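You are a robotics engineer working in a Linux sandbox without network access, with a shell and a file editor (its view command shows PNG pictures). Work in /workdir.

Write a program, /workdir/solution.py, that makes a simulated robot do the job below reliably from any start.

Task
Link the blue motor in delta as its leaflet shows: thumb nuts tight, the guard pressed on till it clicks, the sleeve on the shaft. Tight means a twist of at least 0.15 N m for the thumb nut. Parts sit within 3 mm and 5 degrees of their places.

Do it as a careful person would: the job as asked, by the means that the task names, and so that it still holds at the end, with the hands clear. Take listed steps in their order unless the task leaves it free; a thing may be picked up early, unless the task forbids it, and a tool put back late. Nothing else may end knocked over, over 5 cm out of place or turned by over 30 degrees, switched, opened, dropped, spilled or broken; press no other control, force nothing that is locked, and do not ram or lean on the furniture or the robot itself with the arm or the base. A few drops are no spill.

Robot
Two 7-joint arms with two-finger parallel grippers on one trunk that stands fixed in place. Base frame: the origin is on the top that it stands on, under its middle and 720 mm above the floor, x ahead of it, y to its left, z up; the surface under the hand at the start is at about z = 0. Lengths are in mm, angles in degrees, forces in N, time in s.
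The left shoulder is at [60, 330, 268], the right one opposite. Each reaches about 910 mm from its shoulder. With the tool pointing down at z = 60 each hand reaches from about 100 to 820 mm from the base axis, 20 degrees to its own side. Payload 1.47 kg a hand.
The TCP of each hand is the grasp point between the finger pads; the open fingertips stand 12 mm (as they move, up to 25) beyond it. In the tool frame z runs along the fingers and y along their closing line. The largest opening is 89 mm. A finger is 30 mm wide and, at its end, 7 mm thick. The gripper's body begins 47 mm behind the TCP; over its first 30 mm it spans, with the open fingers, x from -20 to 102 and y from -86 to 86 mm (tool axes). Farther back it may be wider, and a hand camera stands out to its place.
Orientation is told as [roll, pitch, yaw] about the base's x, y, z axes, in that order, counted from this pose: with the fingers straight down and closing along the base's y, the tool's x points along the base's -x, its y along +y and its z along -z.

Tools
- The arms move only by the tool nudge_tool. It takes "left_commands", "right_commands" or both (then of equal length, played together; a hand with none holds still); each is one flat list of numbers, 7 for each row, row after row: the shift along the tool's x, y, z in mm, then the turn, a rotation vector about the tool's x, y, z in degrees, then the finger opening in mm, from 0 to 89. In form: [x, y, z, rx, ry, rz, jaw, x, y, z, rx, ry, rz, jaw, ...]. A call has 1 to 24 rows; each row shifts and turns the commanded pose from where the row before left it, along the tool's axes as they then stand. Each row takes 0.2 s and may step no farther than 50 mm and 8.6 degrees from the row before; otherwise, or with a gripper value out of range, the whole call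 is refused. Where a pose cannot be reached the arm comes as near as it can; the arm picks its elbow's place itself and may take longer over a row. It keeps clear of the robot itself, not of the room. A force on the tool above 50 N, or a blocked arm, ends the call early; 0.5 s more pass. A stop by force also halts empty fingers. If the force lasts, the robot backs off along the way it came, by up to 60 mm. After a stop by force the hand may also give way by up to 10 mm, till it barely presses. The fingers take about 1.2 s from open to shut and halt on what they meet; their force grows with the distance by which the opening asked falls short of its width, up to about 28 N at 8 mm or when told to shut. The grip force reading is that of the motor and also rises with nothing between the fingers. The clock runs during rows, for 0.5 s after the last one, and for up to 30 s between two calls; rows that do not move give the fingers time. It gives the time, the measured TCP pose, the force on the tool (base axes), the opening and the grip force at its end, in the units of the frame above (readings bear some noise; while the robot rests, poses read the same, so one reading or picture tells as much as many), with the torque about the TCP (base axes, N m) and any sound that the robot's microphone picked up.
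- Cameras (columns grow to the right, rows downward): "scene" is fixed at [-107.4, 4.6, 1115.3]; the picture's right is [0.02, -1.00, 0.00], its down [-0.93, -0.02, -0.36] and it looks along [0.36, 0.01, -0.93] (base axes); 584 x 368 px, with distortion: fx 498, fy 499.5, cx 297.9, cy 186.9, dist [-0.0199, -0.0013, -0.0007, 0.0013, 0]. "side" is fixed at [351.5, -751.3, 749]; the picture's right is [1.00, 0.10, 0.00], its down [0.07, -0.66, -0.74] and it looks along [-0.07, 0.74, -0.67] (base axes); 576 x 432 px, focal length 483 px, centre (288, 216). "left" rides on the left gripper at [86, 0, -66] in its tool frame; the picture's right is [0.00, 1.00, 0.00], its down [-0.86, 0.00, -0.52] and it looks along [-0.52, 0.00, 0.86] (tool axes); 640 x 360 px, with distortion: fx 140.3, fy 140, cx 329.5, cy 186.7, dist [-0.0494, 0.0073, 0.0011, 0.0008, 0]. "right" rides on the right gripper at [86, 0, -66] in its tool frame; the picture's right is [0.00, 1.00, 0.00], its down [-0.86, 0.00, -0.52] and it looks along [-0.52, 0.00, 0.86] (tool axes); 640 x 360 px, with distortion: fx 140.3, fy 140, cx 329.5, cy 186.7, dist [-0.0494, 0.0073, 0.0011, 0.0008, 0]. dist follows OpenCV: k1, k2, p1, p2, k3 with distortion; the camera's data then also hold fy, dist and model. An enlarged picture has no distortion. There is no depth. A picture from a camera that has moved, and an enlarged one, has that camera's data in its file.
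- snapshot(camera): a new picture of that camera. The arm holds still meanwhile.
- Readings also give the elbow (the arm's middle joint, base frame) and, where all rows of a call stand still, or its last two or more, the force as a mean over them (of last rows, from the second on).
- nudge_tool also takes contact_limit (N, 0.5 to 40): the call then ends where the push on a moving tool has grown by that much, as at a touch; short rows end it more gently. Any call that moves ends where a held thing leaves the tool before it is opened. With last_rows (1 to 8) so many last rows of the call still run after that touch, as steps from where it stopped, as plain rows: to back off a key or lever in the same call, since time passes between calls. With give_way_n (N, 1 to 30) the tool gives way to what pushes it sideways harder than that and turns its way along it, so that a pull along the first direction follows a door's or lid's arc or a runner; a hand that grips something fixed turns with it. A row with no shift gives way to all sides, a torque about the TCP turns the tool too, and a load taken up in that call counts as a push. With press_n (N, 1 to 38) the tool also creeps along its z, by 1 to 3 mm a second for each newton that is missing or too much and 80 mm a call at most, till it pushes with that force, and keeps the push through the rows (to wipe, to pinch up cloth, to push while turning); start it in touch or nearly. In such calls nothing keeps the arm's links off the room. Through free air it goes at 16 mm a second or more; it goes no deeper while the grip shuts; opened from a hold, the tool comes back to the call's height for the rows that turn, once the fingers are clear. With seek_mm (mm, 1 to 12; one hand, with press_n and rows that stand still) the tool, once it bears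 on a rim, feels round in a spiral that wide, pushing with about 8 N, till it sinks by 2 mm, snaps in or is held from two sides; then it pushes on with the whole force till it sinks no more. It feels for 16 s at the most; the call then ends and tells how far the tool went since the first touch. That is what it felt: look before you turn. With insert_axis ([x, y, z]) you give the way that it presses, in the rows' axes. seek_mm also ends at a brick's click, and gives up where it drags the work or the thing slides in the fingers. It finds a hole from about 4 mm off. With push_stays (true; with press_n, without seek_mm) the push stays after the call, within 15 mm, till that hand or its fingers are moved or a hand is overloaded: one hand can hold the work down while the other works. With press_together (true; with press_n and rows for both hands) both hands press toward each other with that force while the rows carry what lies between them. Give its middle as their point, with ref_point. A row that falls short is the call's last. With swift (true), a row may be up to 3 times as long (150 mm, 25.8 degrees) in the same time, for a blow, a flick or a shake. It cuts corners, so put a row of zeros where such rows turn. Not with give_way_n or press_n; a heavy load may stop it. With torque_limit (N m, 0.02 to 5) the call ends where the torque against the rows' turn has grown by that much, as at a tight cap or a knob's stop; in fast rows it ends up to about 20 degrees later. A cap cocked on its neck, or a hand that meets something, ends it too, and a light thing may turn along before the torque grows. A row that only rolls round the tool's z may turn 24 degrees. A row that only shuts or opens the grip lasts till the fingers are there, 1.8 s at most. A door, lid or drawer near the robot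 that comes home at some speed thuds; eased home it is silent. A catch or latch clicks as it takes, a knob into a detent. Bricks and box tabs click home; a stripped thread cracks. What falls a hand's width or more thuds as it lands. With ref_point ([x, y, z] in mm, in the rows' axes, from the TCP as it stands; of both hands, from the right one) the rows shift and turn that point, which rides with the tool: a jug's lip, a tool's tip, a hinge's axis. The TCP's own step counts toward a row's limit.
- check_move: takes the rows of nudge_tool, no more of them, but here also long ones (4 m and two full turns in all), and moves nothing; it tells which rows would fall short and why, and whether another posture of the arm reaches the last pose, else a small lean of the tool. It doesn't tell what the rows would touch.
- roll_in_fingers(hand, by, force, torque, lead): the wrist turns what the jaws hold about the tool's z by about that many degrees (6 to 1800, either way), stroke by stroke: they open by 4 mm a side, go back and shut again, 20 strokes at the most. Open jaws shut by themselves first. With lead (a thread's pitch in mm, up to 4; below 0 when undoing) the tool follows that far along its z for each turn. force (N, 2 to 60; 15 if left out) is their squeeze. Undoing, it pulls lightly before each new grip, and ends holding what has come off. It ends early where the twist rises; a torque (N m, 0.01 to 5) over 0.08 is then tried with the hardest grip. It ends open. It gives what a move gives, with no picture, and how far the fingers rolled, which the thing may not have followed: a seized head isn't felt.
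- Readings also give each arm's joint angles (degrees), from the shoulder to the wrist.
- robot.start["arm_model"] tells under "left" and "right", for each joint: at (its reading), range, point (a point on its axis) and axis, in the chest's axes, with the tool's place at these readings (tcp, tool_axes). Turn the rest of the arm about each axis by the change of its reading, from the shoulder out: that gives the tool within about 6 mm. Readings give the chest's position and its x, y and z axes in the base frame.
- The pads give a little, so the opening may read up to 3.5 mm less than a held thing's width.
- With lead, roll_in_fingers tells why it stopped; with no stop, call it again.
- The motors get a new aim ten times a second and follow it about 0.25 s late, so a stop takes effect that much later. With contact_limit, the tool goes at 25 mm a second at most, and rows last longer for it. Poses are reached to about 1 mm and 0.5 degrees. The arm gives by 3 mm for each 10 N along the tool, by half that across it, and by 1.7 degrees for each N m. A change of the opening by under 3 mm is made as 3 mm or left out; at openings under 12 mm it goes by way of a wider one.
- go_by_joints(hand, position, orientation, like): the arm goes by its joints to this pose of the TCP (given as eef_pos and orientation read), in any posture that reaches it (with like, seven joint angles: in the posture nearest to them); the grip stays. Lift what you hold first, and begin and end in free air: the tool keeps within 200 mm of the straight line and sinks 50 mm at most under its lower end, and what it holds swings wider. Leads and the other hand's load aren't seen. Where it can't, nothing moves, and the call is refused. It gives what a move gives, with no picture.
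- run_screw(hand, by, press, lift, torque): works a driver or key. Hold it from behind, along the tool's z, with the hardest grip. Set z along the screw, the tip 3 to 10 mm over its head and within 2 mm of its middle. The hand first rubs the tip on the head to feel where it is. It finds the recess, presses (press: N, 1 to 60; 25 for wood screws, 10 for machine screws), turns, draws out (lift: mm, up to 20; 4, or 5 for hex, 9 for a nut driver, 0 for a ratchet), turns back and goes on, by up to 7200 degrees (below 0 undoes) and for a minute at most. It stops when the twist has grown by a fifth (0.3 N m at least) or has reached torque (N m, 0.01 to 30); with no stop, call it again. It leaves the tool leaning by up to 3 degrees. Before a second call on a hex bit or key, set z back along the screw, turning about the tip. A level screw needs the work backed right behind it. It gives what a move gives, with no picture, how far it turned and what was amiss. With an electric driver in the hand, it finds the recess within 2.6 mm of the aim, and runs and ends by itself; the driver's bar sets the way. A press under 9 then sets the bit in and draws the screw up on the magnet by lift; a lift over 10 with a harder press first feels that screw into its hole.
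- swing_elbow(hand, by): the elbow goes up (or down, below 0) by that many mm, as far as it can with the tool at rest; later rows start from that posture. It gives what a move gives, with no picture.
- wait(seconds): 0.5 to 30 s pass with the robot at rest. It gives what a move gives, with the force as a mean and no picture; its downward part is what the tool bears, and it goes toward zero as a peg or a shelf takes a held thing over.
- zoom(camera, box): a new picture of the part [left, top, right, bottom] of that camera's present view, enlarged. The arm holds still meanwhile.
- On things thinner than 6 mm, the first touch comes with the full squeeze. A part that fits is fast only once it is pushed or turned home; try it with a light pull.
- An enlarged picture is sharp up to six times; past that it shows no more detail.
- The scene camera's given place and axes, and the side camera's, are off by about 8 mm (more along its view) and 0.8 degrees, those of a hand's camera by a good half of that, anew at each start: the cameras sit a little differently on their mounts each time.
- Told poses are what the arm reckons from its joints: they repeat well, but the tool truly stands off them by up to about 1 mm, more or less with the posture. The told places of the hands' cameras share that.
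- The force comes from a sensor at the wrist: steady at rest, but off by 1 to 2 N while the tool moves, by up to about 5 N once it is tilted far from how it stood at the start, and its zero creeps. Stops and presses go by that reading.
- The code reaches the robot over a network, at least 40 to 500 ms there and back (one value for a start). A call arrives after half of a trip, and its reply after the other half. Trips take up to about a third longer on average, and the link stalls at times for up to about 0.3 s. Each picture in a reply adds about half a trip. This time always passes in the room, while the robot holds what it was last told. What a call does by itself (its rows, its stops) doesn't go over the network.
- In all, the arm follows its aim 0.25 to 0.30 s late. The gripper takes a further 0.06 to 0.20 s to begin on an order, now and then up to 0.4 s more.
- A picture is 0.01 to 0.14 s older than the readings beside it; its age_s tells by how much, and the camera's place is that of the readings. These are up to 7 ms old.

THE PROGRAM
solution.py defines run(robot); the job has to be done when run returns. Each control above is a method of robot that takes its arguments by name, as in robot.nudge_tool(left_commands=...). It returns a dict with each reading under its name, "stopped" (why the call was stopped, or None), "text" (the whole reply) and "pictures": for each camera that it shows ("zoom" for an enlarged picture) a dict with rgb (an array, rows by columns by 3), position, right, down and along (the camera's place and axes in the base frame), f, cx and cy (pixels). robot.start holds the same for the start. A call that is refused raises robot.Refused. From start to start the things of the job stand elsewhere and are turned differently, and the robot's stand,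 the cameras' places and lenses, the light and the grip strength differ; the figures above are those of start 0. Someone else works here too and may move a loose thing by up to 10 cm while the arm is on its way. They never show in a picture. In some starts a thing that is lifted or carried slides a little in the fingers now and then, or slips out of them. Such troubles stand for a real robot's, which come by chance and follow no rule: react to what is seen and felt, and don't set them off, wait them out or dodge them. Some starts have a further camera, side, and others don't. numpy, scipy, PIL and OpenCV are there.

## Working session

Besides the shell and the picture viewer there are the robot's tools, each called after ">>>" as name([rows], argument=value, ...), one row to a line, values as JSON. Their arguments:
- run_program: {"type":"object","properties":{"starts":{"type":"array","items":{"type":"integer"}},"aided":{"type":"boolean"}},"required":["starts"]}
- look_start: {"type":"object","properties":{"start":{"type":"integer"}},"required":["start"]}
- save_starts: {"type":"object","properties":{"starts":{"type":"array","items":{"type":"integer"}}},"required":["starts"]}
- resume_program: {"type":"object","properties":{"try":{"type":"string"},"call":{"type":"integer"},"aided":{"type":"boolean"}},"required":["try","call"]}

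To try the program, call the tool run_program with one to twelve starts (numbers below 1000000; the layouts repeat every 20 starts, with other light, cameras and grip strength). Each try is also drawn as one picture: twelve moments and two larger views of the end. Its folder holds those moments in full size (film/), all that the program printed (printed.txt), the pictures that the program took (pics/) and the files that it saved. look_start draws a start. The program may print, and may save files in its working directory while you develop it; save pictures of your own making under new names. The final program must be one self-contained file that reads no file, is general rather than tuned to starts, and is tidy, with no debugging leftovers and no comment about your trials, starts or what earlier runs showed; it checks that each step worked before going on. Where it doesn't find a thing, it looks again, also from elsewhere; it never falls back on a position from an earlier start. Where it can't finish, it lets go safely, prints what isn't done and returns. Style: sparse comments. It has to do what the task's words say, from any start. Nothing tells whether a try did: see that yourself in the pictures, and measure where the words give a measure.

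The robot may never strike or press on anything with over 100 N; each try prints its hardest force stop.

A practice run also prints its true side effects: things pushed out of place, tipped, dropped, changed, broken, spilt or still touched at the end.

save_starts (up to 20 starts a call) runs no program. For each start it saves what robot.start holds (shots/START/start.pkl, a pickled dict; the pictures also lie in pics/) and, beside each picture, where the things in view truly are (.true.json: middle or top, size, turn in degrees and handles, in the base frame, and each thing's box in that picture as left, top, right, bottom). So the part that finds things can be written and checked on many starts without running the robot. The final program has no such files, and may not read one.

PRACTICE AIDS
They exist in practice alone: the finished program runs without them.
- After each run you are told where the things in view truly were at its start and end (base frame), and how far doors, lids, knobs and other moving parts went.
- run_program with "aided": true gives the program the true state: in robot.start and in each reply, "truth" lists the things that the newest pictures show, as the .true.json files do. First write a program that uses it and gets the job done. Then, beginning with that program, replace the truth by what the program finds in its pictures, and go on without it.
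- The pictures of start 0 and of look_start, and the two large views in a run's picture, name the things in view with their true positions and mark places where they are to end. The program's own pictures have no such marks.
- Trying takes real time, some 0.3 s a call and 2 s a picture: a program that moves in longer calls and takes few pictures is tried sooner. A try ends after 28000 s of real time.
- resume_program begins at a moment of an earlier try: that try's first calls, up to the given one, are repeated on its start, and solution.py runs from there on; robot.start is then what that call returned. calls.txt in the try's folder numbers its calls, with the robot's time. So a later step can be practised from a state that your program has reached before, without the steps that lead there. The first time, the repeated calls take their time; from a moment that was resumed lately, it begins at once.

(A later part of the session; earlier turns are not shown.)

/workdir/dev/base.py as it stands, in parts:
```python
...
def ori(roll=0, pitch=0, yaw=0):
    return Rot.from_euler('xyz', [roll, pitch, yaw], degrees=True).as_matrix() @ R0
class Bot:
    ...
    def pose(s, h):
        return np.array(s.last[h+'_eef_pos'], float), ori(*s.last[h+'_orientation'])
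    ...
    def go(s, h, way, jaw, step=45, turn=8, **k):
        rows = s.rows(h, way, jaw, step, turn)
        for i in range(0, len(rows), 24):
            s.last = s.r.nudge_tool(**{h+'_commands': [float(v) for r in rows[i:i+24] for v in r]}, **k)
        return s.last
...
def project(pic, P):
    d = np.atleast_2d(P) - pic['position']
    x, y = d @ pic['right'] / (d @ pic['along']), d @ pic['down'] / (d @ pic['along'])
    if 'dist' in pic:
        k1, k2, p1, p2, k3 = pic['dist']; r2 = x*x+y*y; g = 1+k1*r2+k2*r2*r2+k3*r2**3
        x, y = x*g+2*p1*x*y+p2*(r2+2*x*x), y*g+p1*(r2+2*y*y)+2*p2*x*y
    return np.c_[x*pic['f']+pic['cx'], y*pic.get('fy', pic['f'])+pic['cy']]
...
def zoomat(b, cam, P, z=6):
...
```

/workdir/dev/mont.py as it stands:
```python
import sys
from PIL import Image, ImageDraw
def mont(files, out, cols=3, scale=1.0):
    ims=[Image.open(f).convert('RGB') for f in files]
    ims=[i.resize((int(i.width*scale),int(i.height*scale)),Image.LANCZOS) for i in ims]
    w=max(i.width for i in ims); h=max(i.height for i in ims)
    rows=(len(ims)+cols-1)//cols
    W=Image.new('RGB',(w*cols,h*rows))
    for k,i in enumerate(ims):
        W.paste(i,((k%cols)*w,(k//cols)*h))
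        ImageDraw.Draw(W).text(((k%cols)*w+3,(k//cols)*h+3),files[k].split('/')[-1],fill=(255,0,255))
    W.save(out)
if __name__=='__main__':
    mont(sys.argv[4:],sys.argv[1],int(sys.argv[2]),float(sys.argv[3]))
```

View /tmp/a.png

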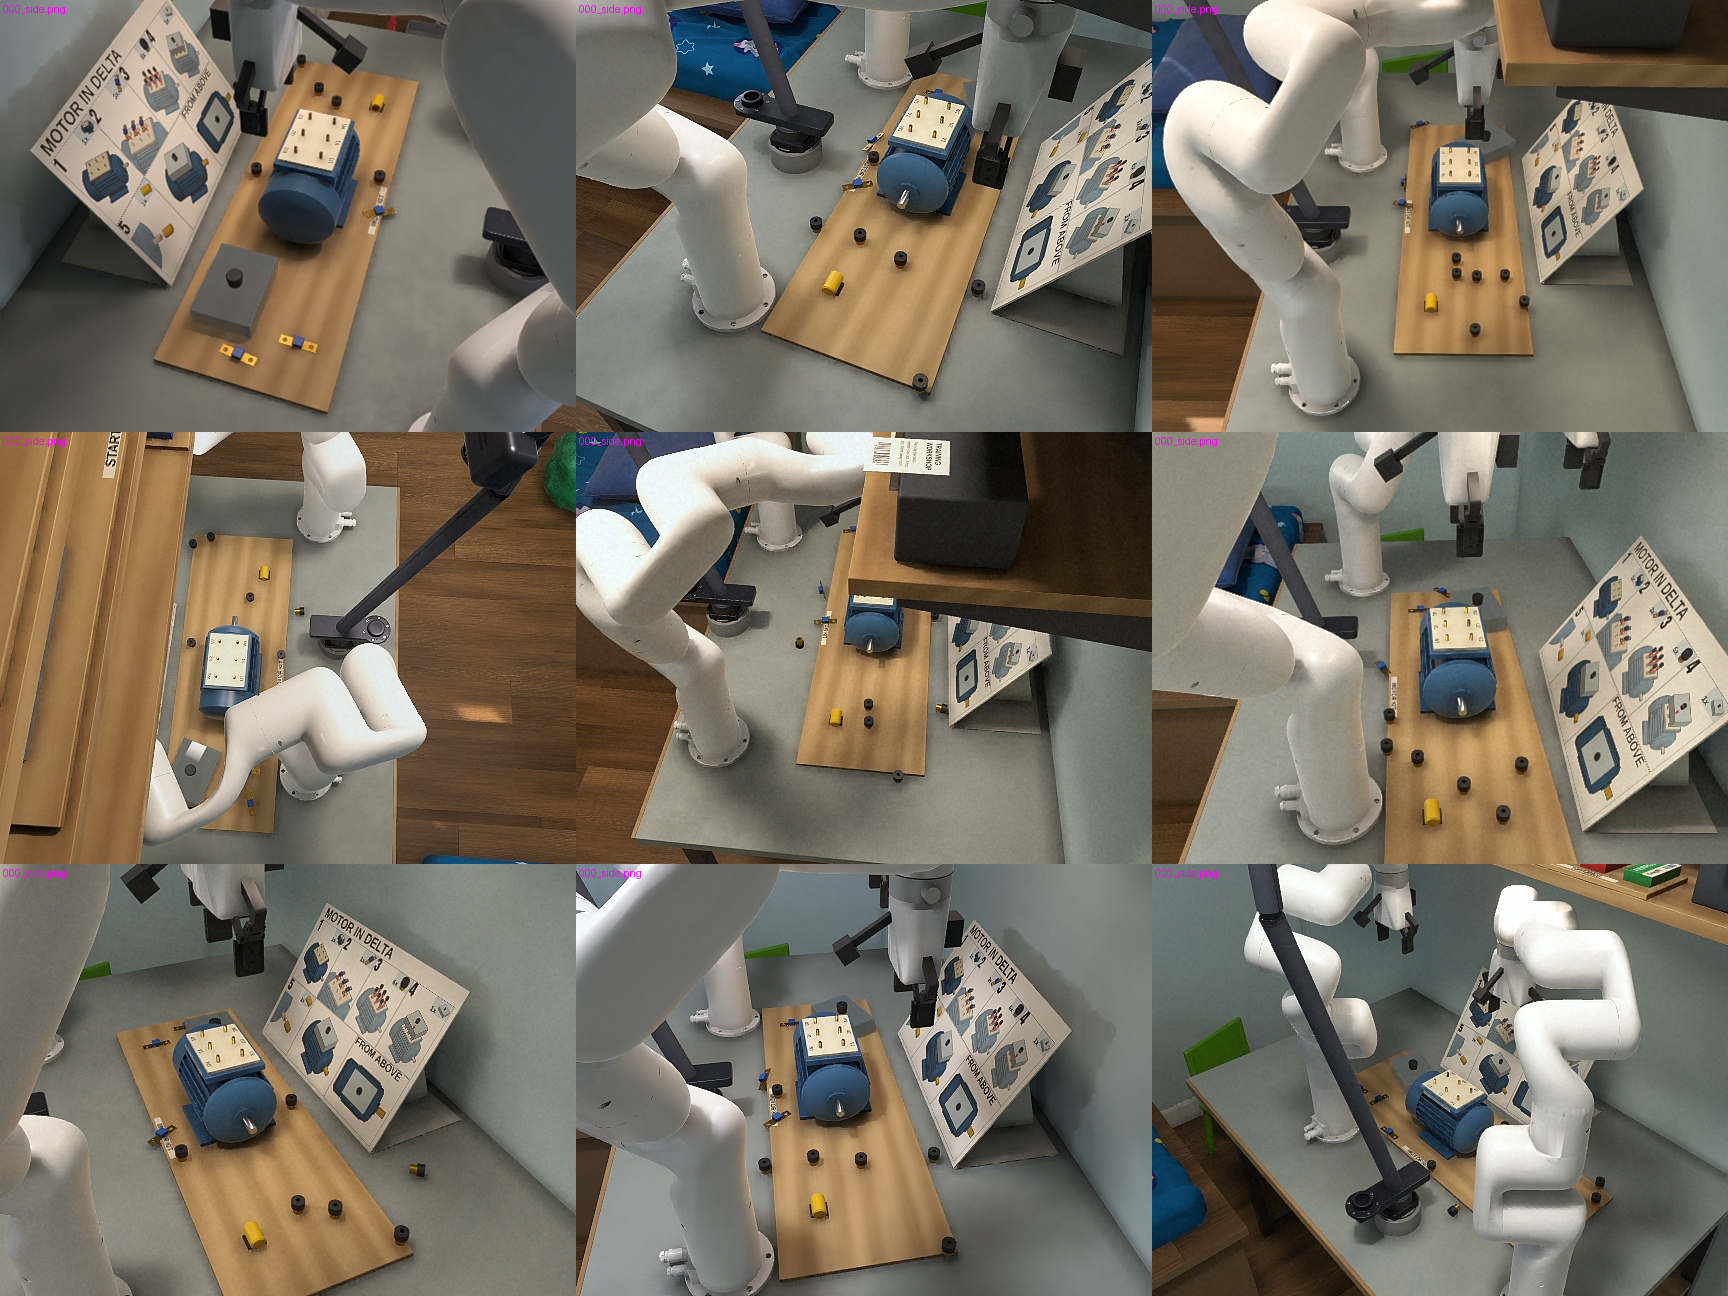

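```bash
cd /workdir; cat dev/base.py > solution.py; cat >> solution.py <<'EOF'
import pickle
def run(robot):
    b = Bot(robot); log=[]
    def shot(cam,P,z):
        p=zoomat(b,cam,P,z); log.append((cam,p,{k:v for k,v in b.last.items() if k not in('pictures',)}))
    P=np.array([330,-250,200.])
    b.go('right', [((330,-250,350), ori()),(P, ori(-45,0,0))], 89)
    print(b.last['text'])
    R=b.pose('right')[1]
    shot('side',P-R[:,2]*100,1.5)
    shot('side',P-R[:,2]*20,4)
    b.go('right', [(P, R)]*8, 21)
    shot('side',P-R[:,2]*20,4)
    R2=R@Rot.from_euler('z',90,degrees=True).as_matrix()
    b.go('right', [(P, R2)], 21)
    print(b.last['text'])
    shot('side',P-R[:,2]*100,1.5)
    shot('side',P-R[:,2]*20,4)
    for j in (0,40,60,89):
        b.go('right', [(P, R2)]*7, j)
        print(b.last['right_opening'])
        shot('side',P-R[:,2]*20,4)
    pickle.dump(log,open('log.pkl','wb'))
EOF
```

```text
(no output)
```

>>> run_program(starts=[0], aided=true)

```text
start 0: the program ran to its end; ended at 18 s after 16 calls; force stops 0; side effects: none; picture: runs/005_start0/film.png
truly, at the start (base frame, mm): blue strap link middle [236.0, -18.0, 15.0], turned -163.0 degrees; blue strap link middle [370.0, 404.0, 15.0], turned 176.0 degrees; blue strap link middle [296.0, 335.0, 15.0], turned -90.0 degrees; shaft sleeve middle [296.0, -212.0, 21.0], turned 89.0 degrees; thumb nut middle [232.0, 81.0, 21.0], turned -162.0 degrees; thumb nut middle [401.0, -308.0, 21.0], turned -60.0 degrees; thumb nut middle [503.0, -328.0, 12.0], turned -35.0 degrees; thumb nut middle [483.0, -156.0, 21.0], turned 115.0 degrees; thumb nut middle [360.0, -128.0, 21.0], turned -82.0 degrees; thumb nut middle [333.0, -317.0, 21.0], turned -107.0 degrees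; clear guard middle [410.0, 285.0, 39.0], turned -90.0 degrees; blue motor middle [353.0, 52.0, 89.0], turned -90.0 degrees; motor kit board middle [358.0, 50.0, 7.0], turned -90.0 degrees; motor leaflet middle [616.0, 54.0, 133.0], turned -92.0 degrees
truly, at the end (base frame, mm): blue strap link middle [236.0, -18.0, 15.0], turned -163.0 degrees; blue strap link middle [370.0, 404.0, 15.0], turned 176.0 degrees; blue strap link middle [296.0, 335.0, 15.0], turned -90.0 degrees; shaft sleeve middle [296.0, -212.0, 21.0], turned 89.0 degrees; thumb nut middle [232.0, 81.0, 21.0], turned -162.0 degrees; thumb nut middle [401.0, -308.0, 21.0], turned -60.0 degrees; thumb nut middle [503.0, -328.0, 12.0], turned -35.0 degrees; thumb nut middle [483.0, -156.0, 21.0], turned 115.0 degrees; thumb nut middle [360.0, -128.0, 21.0], turned -82.0 degrees; thumb nut middle [333.0, -317.0, 21.0], turned -107.0 degrees; clear guard middle [410.0, 285.0, 39.0], turned -90.0 degrees; blue motor middle [353.0, 52.0, 89.0], turned -90.0 degrees; motor kit board middle [358.0, 50.0, 7.0], turned -90.0 degrees; motor leaflet middle [616.0, 54.0, 133.0], turned -92.0 degrees
time_s: 2.6
left_eef_pos: [332.7, 206.2, 398.2]
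left_orientation: [0.0, 0.0, 0.0]
left_force: [0.0, 0.0, 0.0]
left_ft_torque: [0.01, -0.01, 0.0]
left_opening: 88.9
left_grasp_force: 0.0
left_joint angles: [67.4, -38.3, -26.4, 117.6, -16.2, 97.4, -135.9]
left_elbow: [26.3, 472.9, 527.1]
right_eef_pos: [330.0, -249.7, 199.8]
right_orientation: [-44.9, -0.1, -0.1]
right_force: [-0.2, -1.2, 0.1]
right_ft_torque: [0.15, -0.02, 0.03]
right_opening: 88.9
right_grasp_force: 0.1
right_joint angles: [38.4, -12.1, 4.4, 139.7, -30.5, 86.7, -126.0]
right_elbow: [50.3, -332.8, 565.9]
right joints allow a turn about the tool's z of: [360.0, -50.0]
chest position: [-0.0, -0.1, 268.2]
chest axes: [[1.0, 0.0, 0.0], [0.0, 1.0, 0.0], [0.0, 0.0, 1.0]]
side [ 329.99956939 -179.41273467  270.83387589] 1.50 times; it has an f, cx and cy of its own 725.1
side [ 329.99991388 -235.88254693  214.16677518] 4.00 times; it has an f, cx and cy of its own 1933.5
side [ 329.99991388 -235.88254693  214.16677518] 4.00 times; it has an f, cx and cy of its own 1933.5
time_s: 9.4
left_eef_pos: [332.7, 206.2, 398.2]
left_orientation: [0.0, 0.0, 0.0]
left_force: [0.0, -0.1, -0.1]
left_ft_torque: [0.01, 0.0, 0.0]
left_opening: 88.9
left_grasp_force: 0.0
left_joint angles: [67.4, -38.3, -26.4, 117.6, -16.1, 97.4, -135.9]
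left_elbow: [26.3, 472.9, 527.1]
right_eef_pos: [330.3, -249.7, 199.9]
right_orientation: [0.5, -44.9, -90.3]
right_force: [-0.1, -0.6, 0.1]
right_ft_torque: [0.07, -0.01, 0.02]
right_opening: 21.1
right_grasp_force: 0.0
right_joint angles: [31.0, -12.5, 11.5, 140.0, -29.8, 85.7, -37.0]
right_elbow: [42.9, -327.9, 565.3]
right joints allow a turn about the tool's z of: [270.0, -140.0]
chest position: [-0.0, -0.1, 268.2]
chest axes: [[1.0, 0.0, 0.0], [0.0, 1.0, 0.0], [0.0, 0.0, 1.0]]
side [ 329.99956939 -179.41273467  270.83387589] 1.50 times; it has an f, cx and cy of its own 725.1
side [ 329.99991388 -235.88254693  214.16677518] 4.00 times; it has an f, cx and cy of its own 1933.5
0.0
side [ 329.99991388 -235.88254693  214.16677518] 4.00 times; it has an f, cx and cy of its own 1933.5
40.2
side [ 329.99991388 -235.88254693  214.16677518] 4.00 times; it has an f, cx and cy of its own 1933.5
60.1
side [ 329.99991388 -235.88254693  214.16677518] 4.00 times; it has an f, cx and cy of its own 1933.5
88.9
side [ 329.99991388 -235.88254693  214.16677518] 4.00 times; it has an f, cx and cy of its own 1933.5
```

```bash
cd /workdir; cat > dev/prof.py <<'EOF'
import pickle, cv2, sys
sys.path.insert(0,'dev')
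from base import *
log=pickle.load(open('runs/005_start0/log.pkl','rb'))
def rect(k, ax, ur, vr, s):
    cam,p,st=log[k]
    P=np.array(st['right_eef_pos']); R=ori(*st['right_orientation'])
    u,v=np.meshgrid(np.arange(*ur,1/s),np.arange(*vr,1/s))
    X=P+u.reshape(-1,1)*R[:,ax]+v.reshape(-1,1)*R[:,2]
    uv=project(p,X).astype(np.float32).reshape(*u.shape,2)
    im=cv2.remap(p['rgb'],uv,None,cv2.INTER_CUBIC)
    im=(255*(im/255.)**.6).astype(np.uint8)
    g=20 if s<4 else 10
    o=im.copy()
    for a in range(int(np.ceil(ur[0]/g))*g,ur[1],g):
        x=int((a-ur[0])*s); cv2.line(o,(x,0),(x,im.shape[0]),(255,0,0) if a==0 else (0,255,255),1)
    for a in range(int(np.ceil(vr[0]/g))*g,vr[1],g):
        y=int((a-vr[0])*s); cv2.line(o,(0,y),(im.shape[1],y),(255,0,0) if a==0 else (0,255,255),1)
    im=cv2.addWeighted(im,.7,o,.3,0)
    for a in range(int(np.ceil(ur[0]/20))*20,ur[1],20): cv2.putText(im,str(a),(int((a-ur[0])*s)-10,12),0,.35,(255,0,255))
    for a in range(int(np.ceil(vr[0]/20))*20,vr[1],20): cv2.putText(im,str(a),(0,int((a-vr[0])*s)+4),0,.35,(255,0,255))
    return im
a=np.hstack([rect(0,0,(-130,150),(-300,40),3),rect(3,1,(-130,130),(-300,40),3)])
cv2.imwrite('/tmp/a.png',a[...,::-1])
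L=[rect(1,0,(-80,80),(-70,35),4),rect(2,0,(-80,80),(-70,35),4)]+[rect(k,1,(-80,80),(-70,35),4) for k in (5,4,6,8)]
cv2.imwrite('/tmp/b.png',np.vstack([np.hstack(L[:3]),np.hstack(L[3:])])[...,::-1])
EOF
python3 dev/prof.py
```

```text
(no output)
```

View /tmp/a.png

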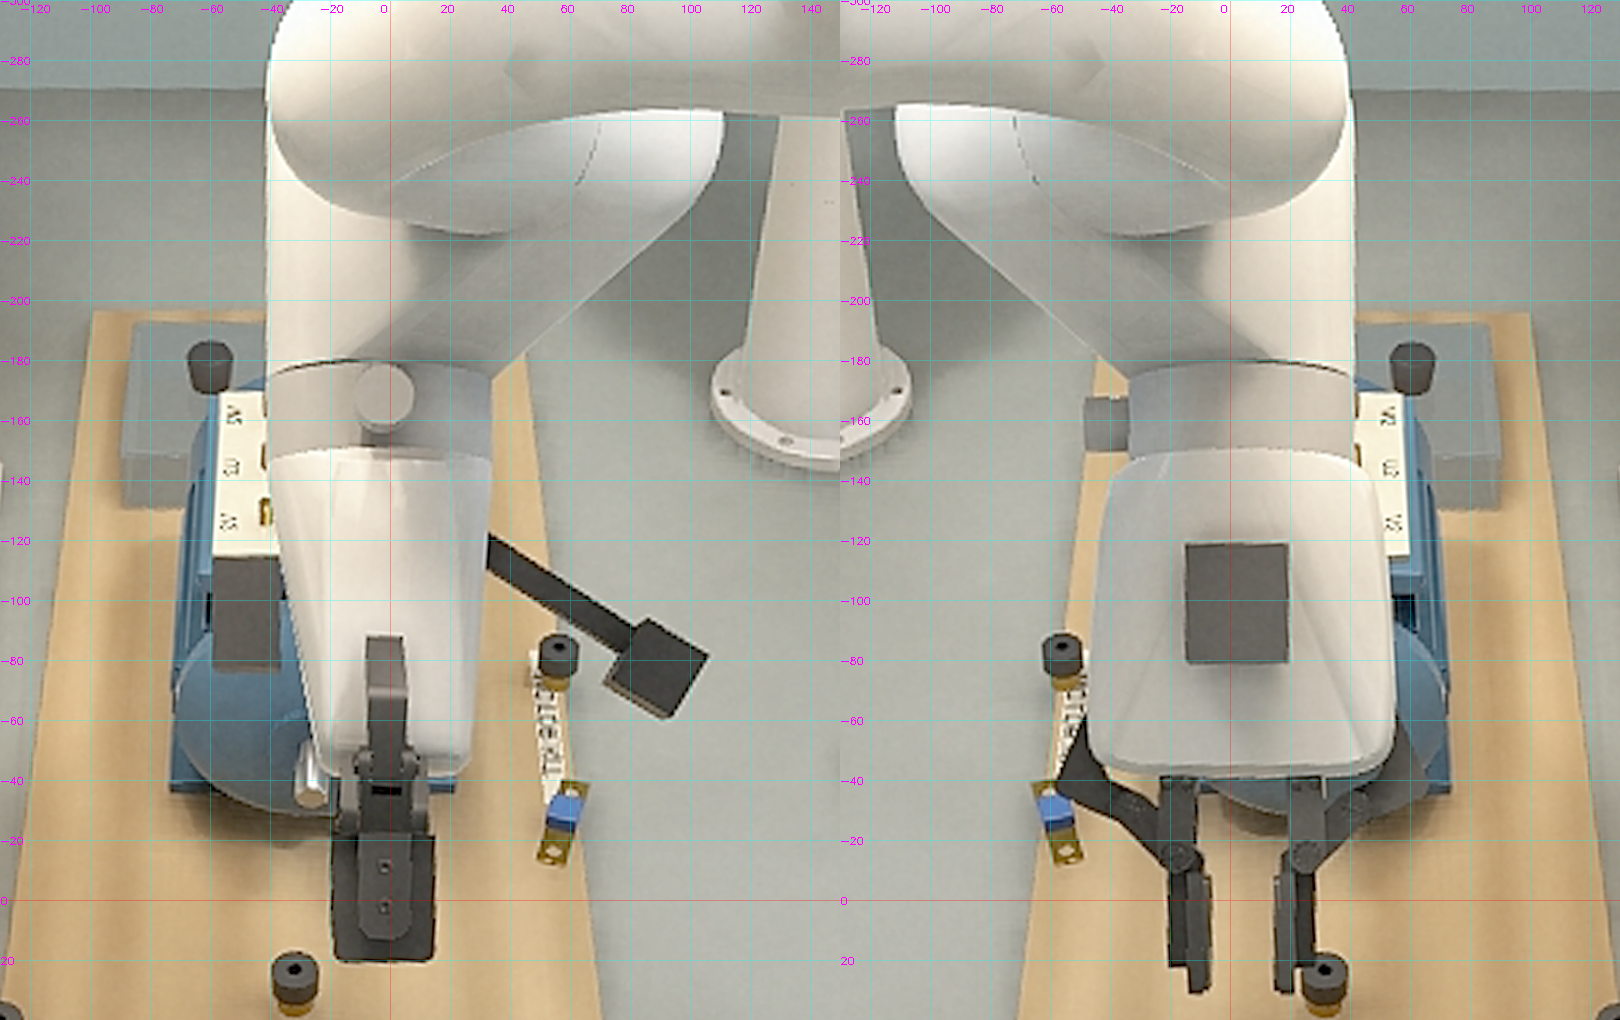

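View /tmp/b.png

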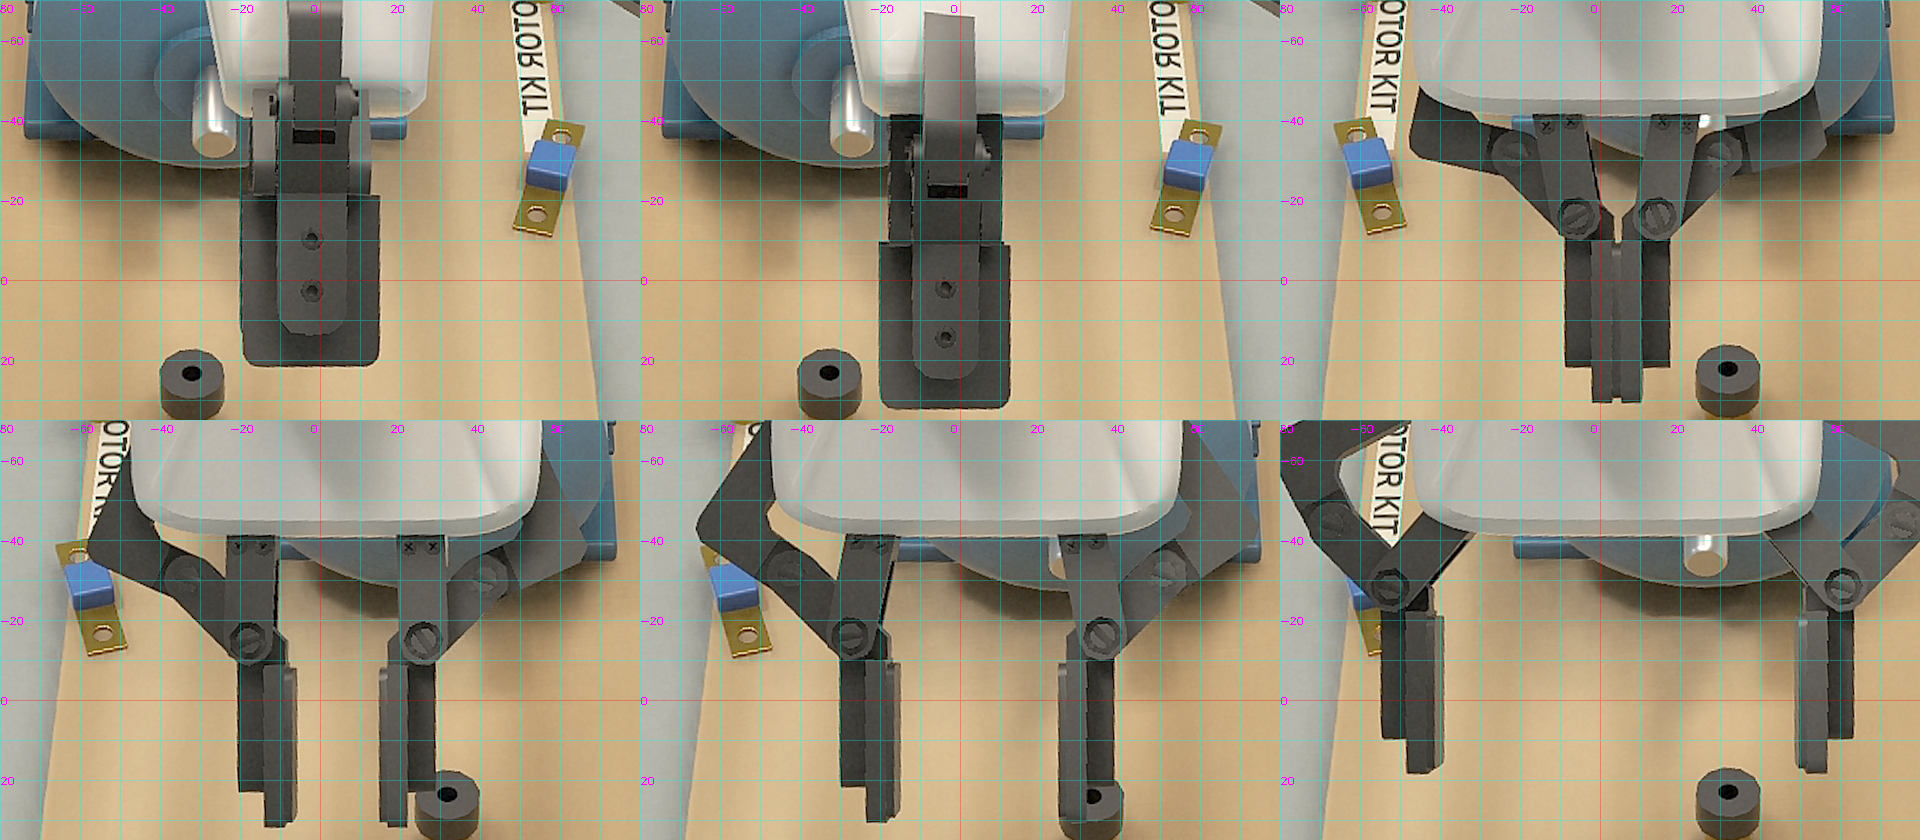

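```bash
cd /workdir; cat dev/base.py > solution.py; cat >> solution.py <<'EOF'
import pickle, time
def run(robot):
    b = Bot(robot); log=[]
    def shot(cam,P,z):
        p=zoomat(b,cam,P,z); log.append((cam,p,{k:v for k,v in b.last.items() if k not in('pictures',)}))
    m=[t for t in robot.start['truth'] if t['name']=='blue motor'][0]['centre']
    C=np.array([m[0],m[1],154.])
    b.go('left', [((250,560,300), ori(0,0,90))], 89)
    r=robot.check_move(right_commands=[0,0,100,0,0,0,89, 0,0,0,0,0,-90,89, 200,-100,150,0,0,0,89]); print(r['text']); print({k:v for k,v in r.items() if k not in('text','truth')})
    for h,sg in (('right',-1),('left',1)):
        for yaw,tilt,hh in ((0,0,80),(60,0,80),(120,0,80),(180,0,80),(180,0,140),(180,25,80),(230,0,80),(270,0,80),(180,-15,80),(90,25,80),(90,0,50)):
            R=ori(0,0,sg*yaw)@Rot.from_euler('y',tilt,degrees=True).as_matrix()
            P=C-R@[25,0,hh]
            b.go(h,[(P,R)],89)
            b.go(h,[(P,R)],89)
            print(h,yaw,tilt,b.last[h+'_eef_pos'],np.round(P,1),b.last[h+'_orientation'],b.last[h+'_joint angles'],b.last[h+'_elbow'],b.last['stopped'])
            shot(h,C,2.3)
        b.go(h, [(P+[0,0,80],R),((250,-sg*-560,300), ori(0,0,sg*90))], 89)
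        print(b.last['text'])
    robot.snapshot(camera='scene')
    pickle.dump(log,open('log.pkl','wb'))
EOF
```

```text
(no output)
```

>>> run_program(starts=[0], aided=true)

```text
start 0: the program ran to its end; ended at 80 s after 71 calls; force stops 0; side effects: none; picture: runs/006_start0/film.png
truly, at the start (base frame, mm): blue strap link middle [236.0, -18.0, 15.0], turned -163.0 degrees; blue strap link middle [370.0, 404.0, 15.0], turned 176.0 degrees; blue strap link middle [296.0, 335.0, 15.0], turned -90.0 degrees; shaft sleeve middle [296.0, -212.0, 21.0], turned 89.0 degrees; thumb nut middle [232.0, 81.0, 21.0], turned -162.0 degrees; thumb nut middle [401.0, -308.0, 21.0], turned -60.0 degrees; thumb nut middle [503.0, -328.0, 12.0], turned -35.0 degrees; thumb nut middle [483.0, -156.0, 21.0], turned 115.0 degrees; thumb nut middle [360.0, -128.0, 21.0], turned -82.0 degrees; thumb nut middle [333.0, -317.0, 21.0], turned -107.0 degrees; clear guard middle [410.0, 285.0, 39.0], turned -90.0 degrees; blue motor middle [353.0, 52.0, 89.0], turned -90.0 degrees; motor kit board middle [358.0, 50.0, 7.0], turned -90.0 degrees; motor leaflet middle [616.0, 54.0, 133.0], turned -92.0 degrees
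truly, at the end (base frame, mm): blue strap link middle [236.0, -18.0, 15.0], turned -163.0 degrees; blue strap link middle [370.0, 404.0, 15.0], turned 176.0 degrees; blue strap link middle [296.0, 335.0, 15.0], turned -90.0 degrees; shaft sleeve middle [296.0, -212.0, 21.0], turned 89.0 degrees; thumb nut middle [232.0, 81.0, 21.0], turned -162.0 degrees; thumb nut middle [401.0, -308.0, 21.0], turned -60.0 degrees; thumb nut middle [503.0, -328.0, 12.0], turned -35.0 degrees; thumb nut middle [483.0, -156.0, 21.0], turned 115.0 degrees; thumb nut middle [360.0, -128.0, 21.0], turned -82.0 degrees; thumb nut middle [333.0, -317.0, 21.0], turned -107.0 degrees; clear guard middle [410.0, 285.0, 39.0], turned -90.0 degrees
 an f, cx and cy of its own 299.8
left 180 0 [328.1, 52.9, 233.8] [328.  52. 234.] [0.1, 0.2, 179.7] [56.0, -16.6, -9.2, 132.9, -3.1, 63.3, 48.3] [47.8, 363.1, 564.0] None
left [353.  52. 154.] 2.14 times; it has an f, cx and cy of its own 300.0
left 180 0 [328.2, 51.5, 293.9] [328.  52. 294.] [-0.2, -0.1, 179.7] [55.5, -17.9, -8.1, 124.1, -2.6, 73.9, 48.2] [42.8, 368.0, 562.8] None
left [353.  52. 154.] 2.13 times; it has an f, cx and cy of its own 298.3
left 180 25 [296.3, 52.7, 215.6] [296.5  52.  215.9] [0.1, 25.1, -180.0] [53.4, -29.5, 6.1, 151.8, -25.4, 46.9, 74.8] [-3.1, 406.0, 548.9] None
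left [353.  52. 154.] 2.15 times; it has an f, cx and cy of its own 301.9
left 230 0 [335.9, 33.5, 233.1] [336.9  32.8 234. ] [0.3, -0.1, -130.3] [46.2, -12.6, 0.8, 129.5, 0.3, 62.8, 96.5] [50.9, 338.8, 565.0] None
left [353.  52. 154.] 2.15 times; it has an f, cx and cy of its own 301.9
left 270 0 [352.8, 27.1, 234.2] [353.  27. 234.] [-0.4, 0.2, -90.2] [41.2, -9.0, 4.4, 125.6, 1.0, 63.8, 135.0] [61.9, 323.0, 566.0] None
left [353.  52. 154.] 2.15 times; it has an f, cx and cy of its own 301.9
left 180 -15 [349.0, 51.7, 237.4] [349.6  52.  237.7] [-0.1, -15.2, 179.7] [42.9, -3.9, -4.2, 118.5, 9.2, 77.6, 35.5] [86.0, 311.1, 564.0] None
left [353.  52. 154.] 2.14 times; it has an f, cx and cy of its own 299.8
left 90 25 [353.4, 109.1, 215.6] [353.  108.5 215.9] [0.0, 25.2, 90.5] [59.2, -32.8, -31.4, 151.3, 7.3, 44.3, -63.9] [22.1, 447.9, 539.0] None
left [353.  52. 154.] 2.14 times; it has an f, cx and cy of its own 299.8
left 90 0 [353.1, 77.5, 203.4] [353.  77. 204.] [0.0, -0.1, 89.9] [58.7, -14.8, -16.9, 135.9, -5.1, 58.4, -45.2] [58.8, 360.1, 564.0] None
left [353.  52. 154.] 2.15 times; it has an f, cx and cy of its own 302.2
time_s: 80.3
left_eef_pos: [250.1, 559.8, 299.1]
left_orientation: [0.1, 0.3, 89.9]
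left_force: [0.1, -0.1, 0.1]
left_ft_torque: [0.01, 0.01, 0.0]
left_opening: 88.9
left_grasp_force: 0.0
left_joint angles: [32.2, -69.5, -45.4, 132.1, -43.3, 104.8, -91.0]
left_elbow: [-141.8, 501.1, 405.0]
right_eef_pos: [249.4, -558.0, 301.8]
right_orientation: [-0.2, -0.1, -90.3]
right_force: [-0.2, -0.3, 0.1]
right_ft_torque: [0.04, -0.03, 0.0]
right_opening: 88.9
right_grasp_force: 0.0
right_joint angles: [18.8, -58.3, -42.6, 133.6, -35.5, 95.5, -100.4]
right_elbow: [-145.0, -438.0, 455.0]
left joints allow a turn about the tool's z of: [120.0, -360.0]
chest position: [-0.0, -0.1, 268.2]
chest axes: [[1.0, 0.0, 0.0], [0.0, 1.0, 0.0], [0.0, 0.0, 1.0]]
```

```bash
cd /workdir; python3 dev/mont.py /tmp/a.png 4 0.7 $(ls runs/006_start0/pics/*.png | grep -v 000_)
```

```text
(no output)
```

```bash
cd /workdir; grep -v "times;" runs/006_start0/printed.txt | head -24 | cut -c1-700
```

```text
right hand would fall short: row 3 (row 3: joint 2, 7 at its end (1 is at the shoulder); short by 129.0 mm and 0.0 degrees; another posture of the arm reaches the last pose)
{'stopped': None, 'right hand would fall short': 'row 3 (row 3: joint 2, 7 at its end (1 is at the shoulder); short by 129.0 mm and 0.0 degrees; another posture of the arm reaches the last pose)', 'pictures': {}}
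right 0 0 [378.5, 51.7, 233.3] [378.  52. 234.] [0.0, 0.0, 0.0] [46.4, 5.1, 3.9, 110.0, -0.4, 64.9, -129.6] [111.0, -271.1, 555.0] None
right 60 0 [365.3, 30.5, 234.4] [365.5  30.3 234. ] [0.2, -0.1, -59.8] [46.3, 0.2, 3.6, 115.6, -0.2, 64.0, -70.3] [95.0, -289.1, 561.0] None
right 120 0 [339.7, 30.5, 233.3] [340.5  30.3 234. ] [0.1, 0.2, -119.8] [45.9, -2.8, 6.2, 119.3, 0.3, 63.3, -8.3] [81.9, -299.1, 563.1] None
right 180 0 [328.5, 52.5, 234.2] [328.  52. 234.] [0.2, -0.2, -180.0] [45.6, -0.4, 9.3, 116.2, 0.2, 64.4, 54.8] [89.0, -287.9, 561.0] None
right 180 0 [327.7, 51.6, 294.4] [328.  52. 294.] [-0.2, 0.2, 180.0] [45.2, -2.8, 9.6, 109.1, 0.5, 73.3, 54.6] [80.0, -297.0, 562.9] None
right 180 25 [296.9, 51.2, 215.7] [296.5  52.  215.9] [0.3, 24.7, -179.7] [51.3, -9.6, 15.4, 133.6, -27.2, 48.9, 83.3] [50.0, -319.9, 565.1] None
right 230 0 [336.3, 71.6, 233.6] [336.9  71.2 234. ] [-0.1, 0.2, 130.3] [45.0, 3.2, 10.8, 112.3, -0.9, 64.5, 105.9] [101.2, -275.0, 558.0] None
right 270 0 [353.4, 76.4, 234.5] [353.  77. 234.] [0.1, -0.3, 90.2] [45.2, 5.8, 9.2, 109.1, -0.8, 65.1, 144.5] [110.9, -266.9, 553.9] None
right 180 -15 [349.3, 52.1, 238.2] [349.6  52.  237.7] [0.1, -14.9, 179.6] [36.5, 9.4, 12.0, 103.1, 9.3, 77.8, 46.1] [132.9, -262.8, 549.1] None
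right 90 25 [352.4, -4.2, 215.6] [353.   -4.5 215.9] [-0.1, 24.6, -90.2] [40.0, -15.3, 1.5, 140.9, 28.9, 41.2, -68.1] [39.1, -346.1, 564.0] None
right 90 0 [352.8, 26.8, 203.5] [353.  27. 204.] [0.1, 0.2, -89.8] [38.9, -0.2, 11.7, 121.4, 0.1, 58.5, -39.6] [91.8, -290.1, 560.9] None
time_s: 41.3
left_eef_pos: [249.9, 559.6, 299.7]
left_orientation: [0.0, -0.2, 89.9]
left_force: [0.2, -0.1, -0.1]
left_ft_torque: [0.01, 0.04, 0.0]
left_opening: 88.9
left_grasp_force: 0.0
left_joint angles: [22.0, -61.0, -43.8, 133.5, -37.8, 97.1, -98.5]
left_elbow: [-146.8, 453.0, 443.0]
right_eef_pos: [249.4, -558.1, 301.9]
right_orientation: [-0.2, -0.1, -90.3]
```

View /tmp/a.png

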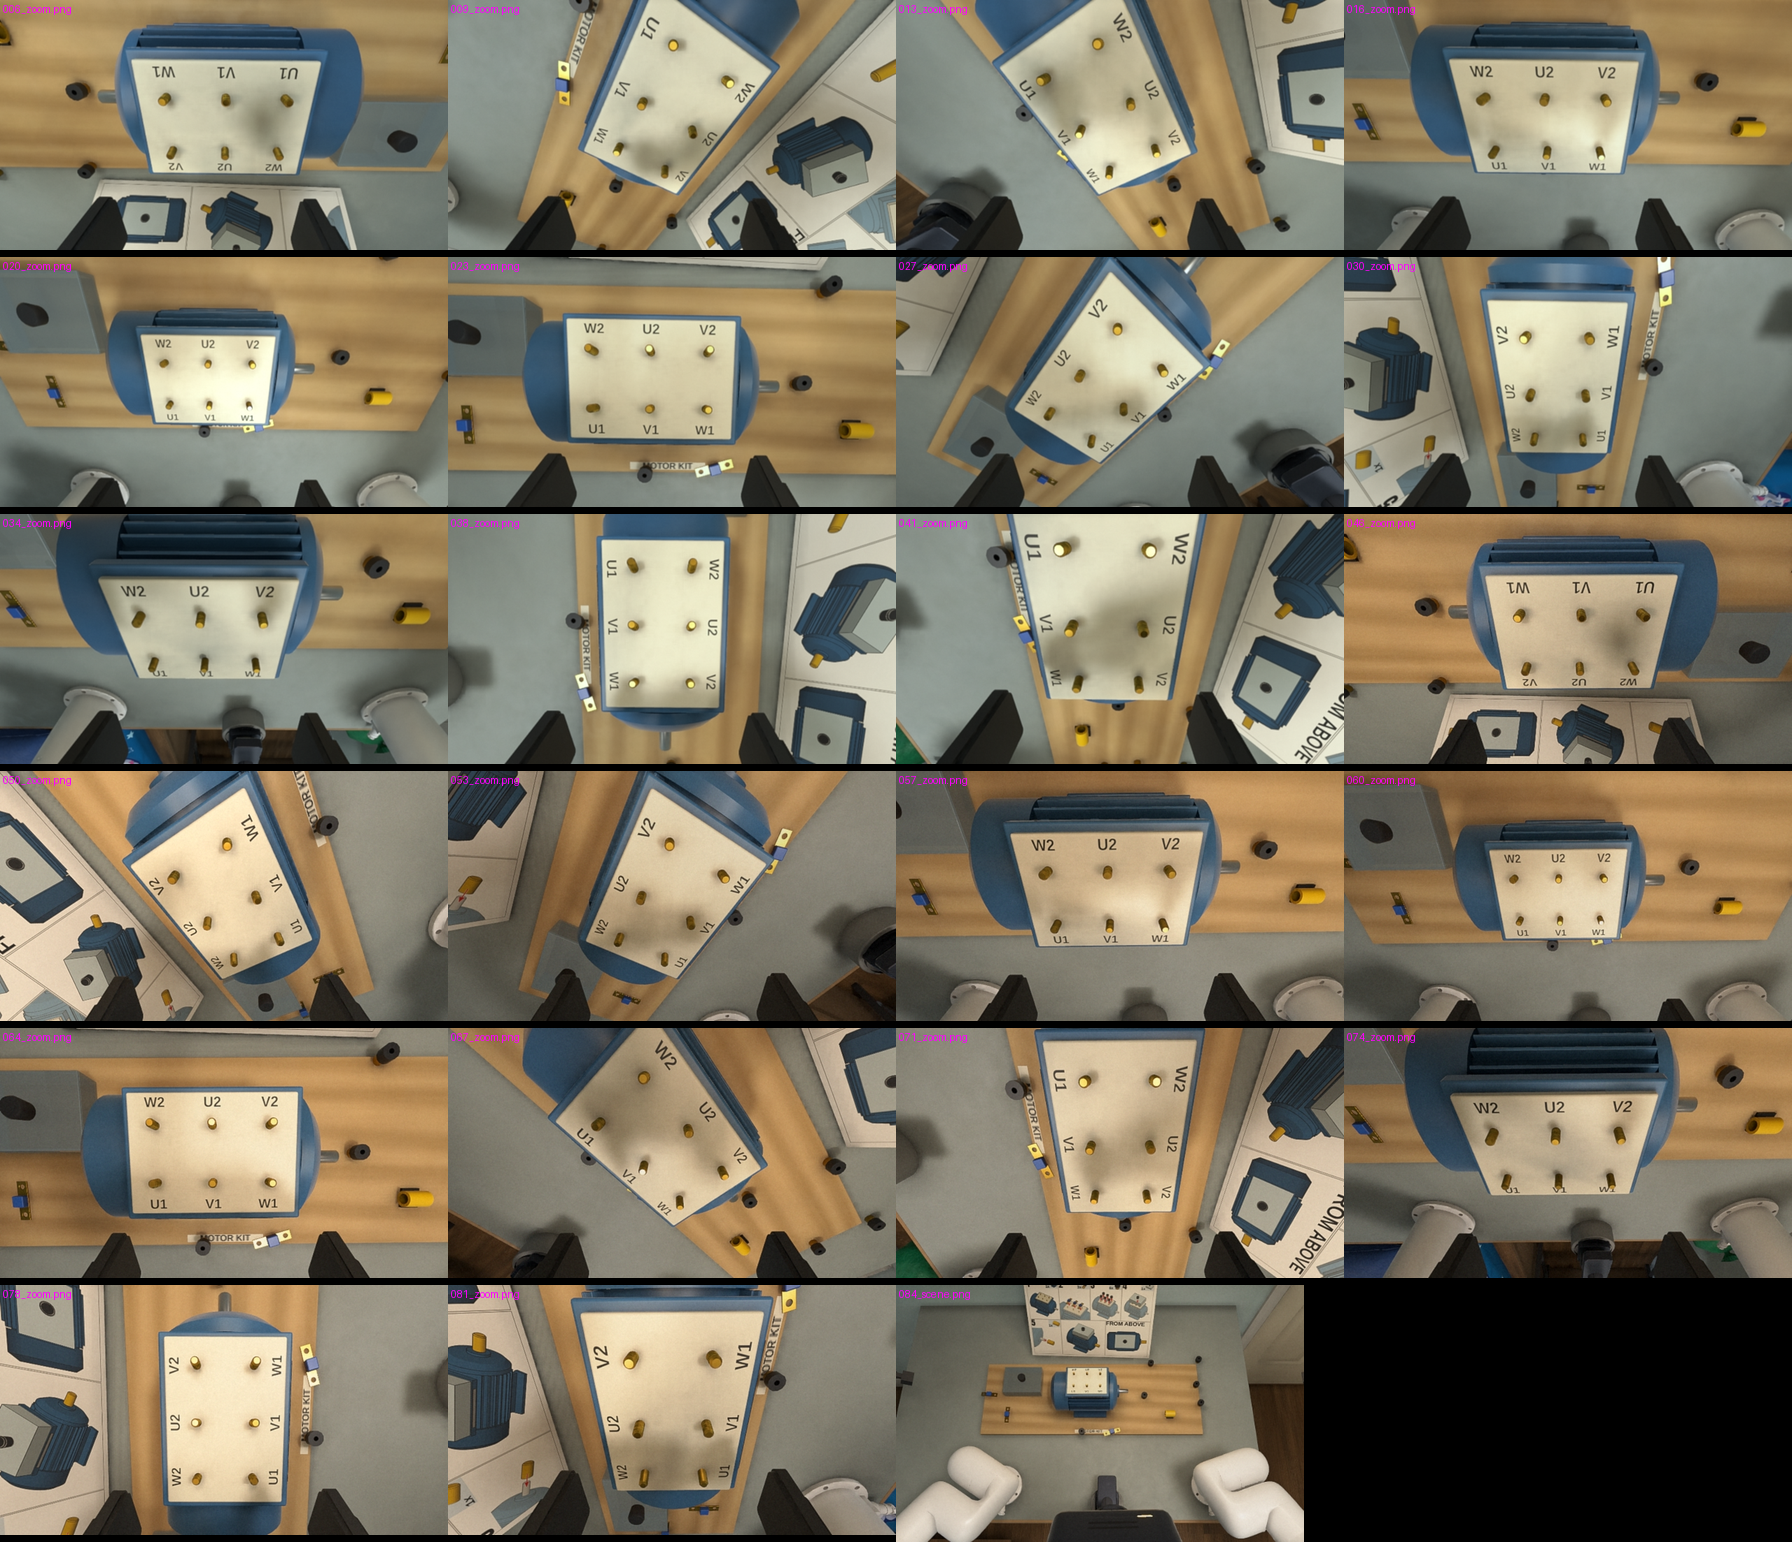

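```bash
cd /workdir; cat > dev/ba.py <<'EOF'
import pickle, cv2, sys
sys.path.insert(0,'dev')
from base import *
from scipy.optimize import least_squares
log=pickle.load(open('runs/006_start0/log.pkl','rb'))
def ortho(p, C, ext=(60,80), s=5, z=None):
    x,y=np.meshgrid(np.arange(-ext[0],ext[0],1/s),np.arange(-ext[1],ext[1],1/s),indexing='ij')
    X=np.stack([x+C[0],y+C[1],0*x+C[2]],-1).reshape(-1,3)
    uv=project(p,X).astype(np.float32).reshape(*x.shape,2)
    return cv2.remap(p['rgb'],uv,None,cv2.INTER_CUBIC)
if __name__=='__main__':
    ims=[ortho(log[k][1],(353,50,154),s=4) for k in (0,3,5,11,14,16)]
    cv2.imwrite('/tmp/a.png',np.vstack([np.hstack(ims[:3]),np.hstack(ims[3:])])[...,::-1])
    for cam,p,st in log[:4]:
        P=np.array(st[cam+'_eef_pos']);R=ori(*st[cam+'_orientation'])
        print(np.round(R.T@(p['position']-P),2),np.round(R.T@p['along'],4),np.round(R.T@p['right'],4),p['f'],p['cx'],p['cy'])
EOF
python3 dev/ba.py
```

```text
[ 86.6  -0.6 -66.7] [-5.171e-01  1.000e-04  8.559e-01] [-1.e-04  1.e+00 -2.e-04] 299.8 319.8 229.3
[ 86.17  -0.92 -66.95] [-0.5169 -0.0013  0.856 ] [-1.200e-03  9.999e-01  8.000e-04] 301.0 321.0 228.3
[ 85.68  -0.19 -66.7 ] [-5.167e-01 -7.000e-04  8.561e-01] [2.000e-04 9.999e-01 9.000e-04] 301.9 319.8 228.4
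[ 86.47   0.63 -66.7 ] [-5.176e-01 -5.000e-04  8.556e-01] [-5.e-04  1.e+00  3.e-04] 301.9 319.8 228.4
```

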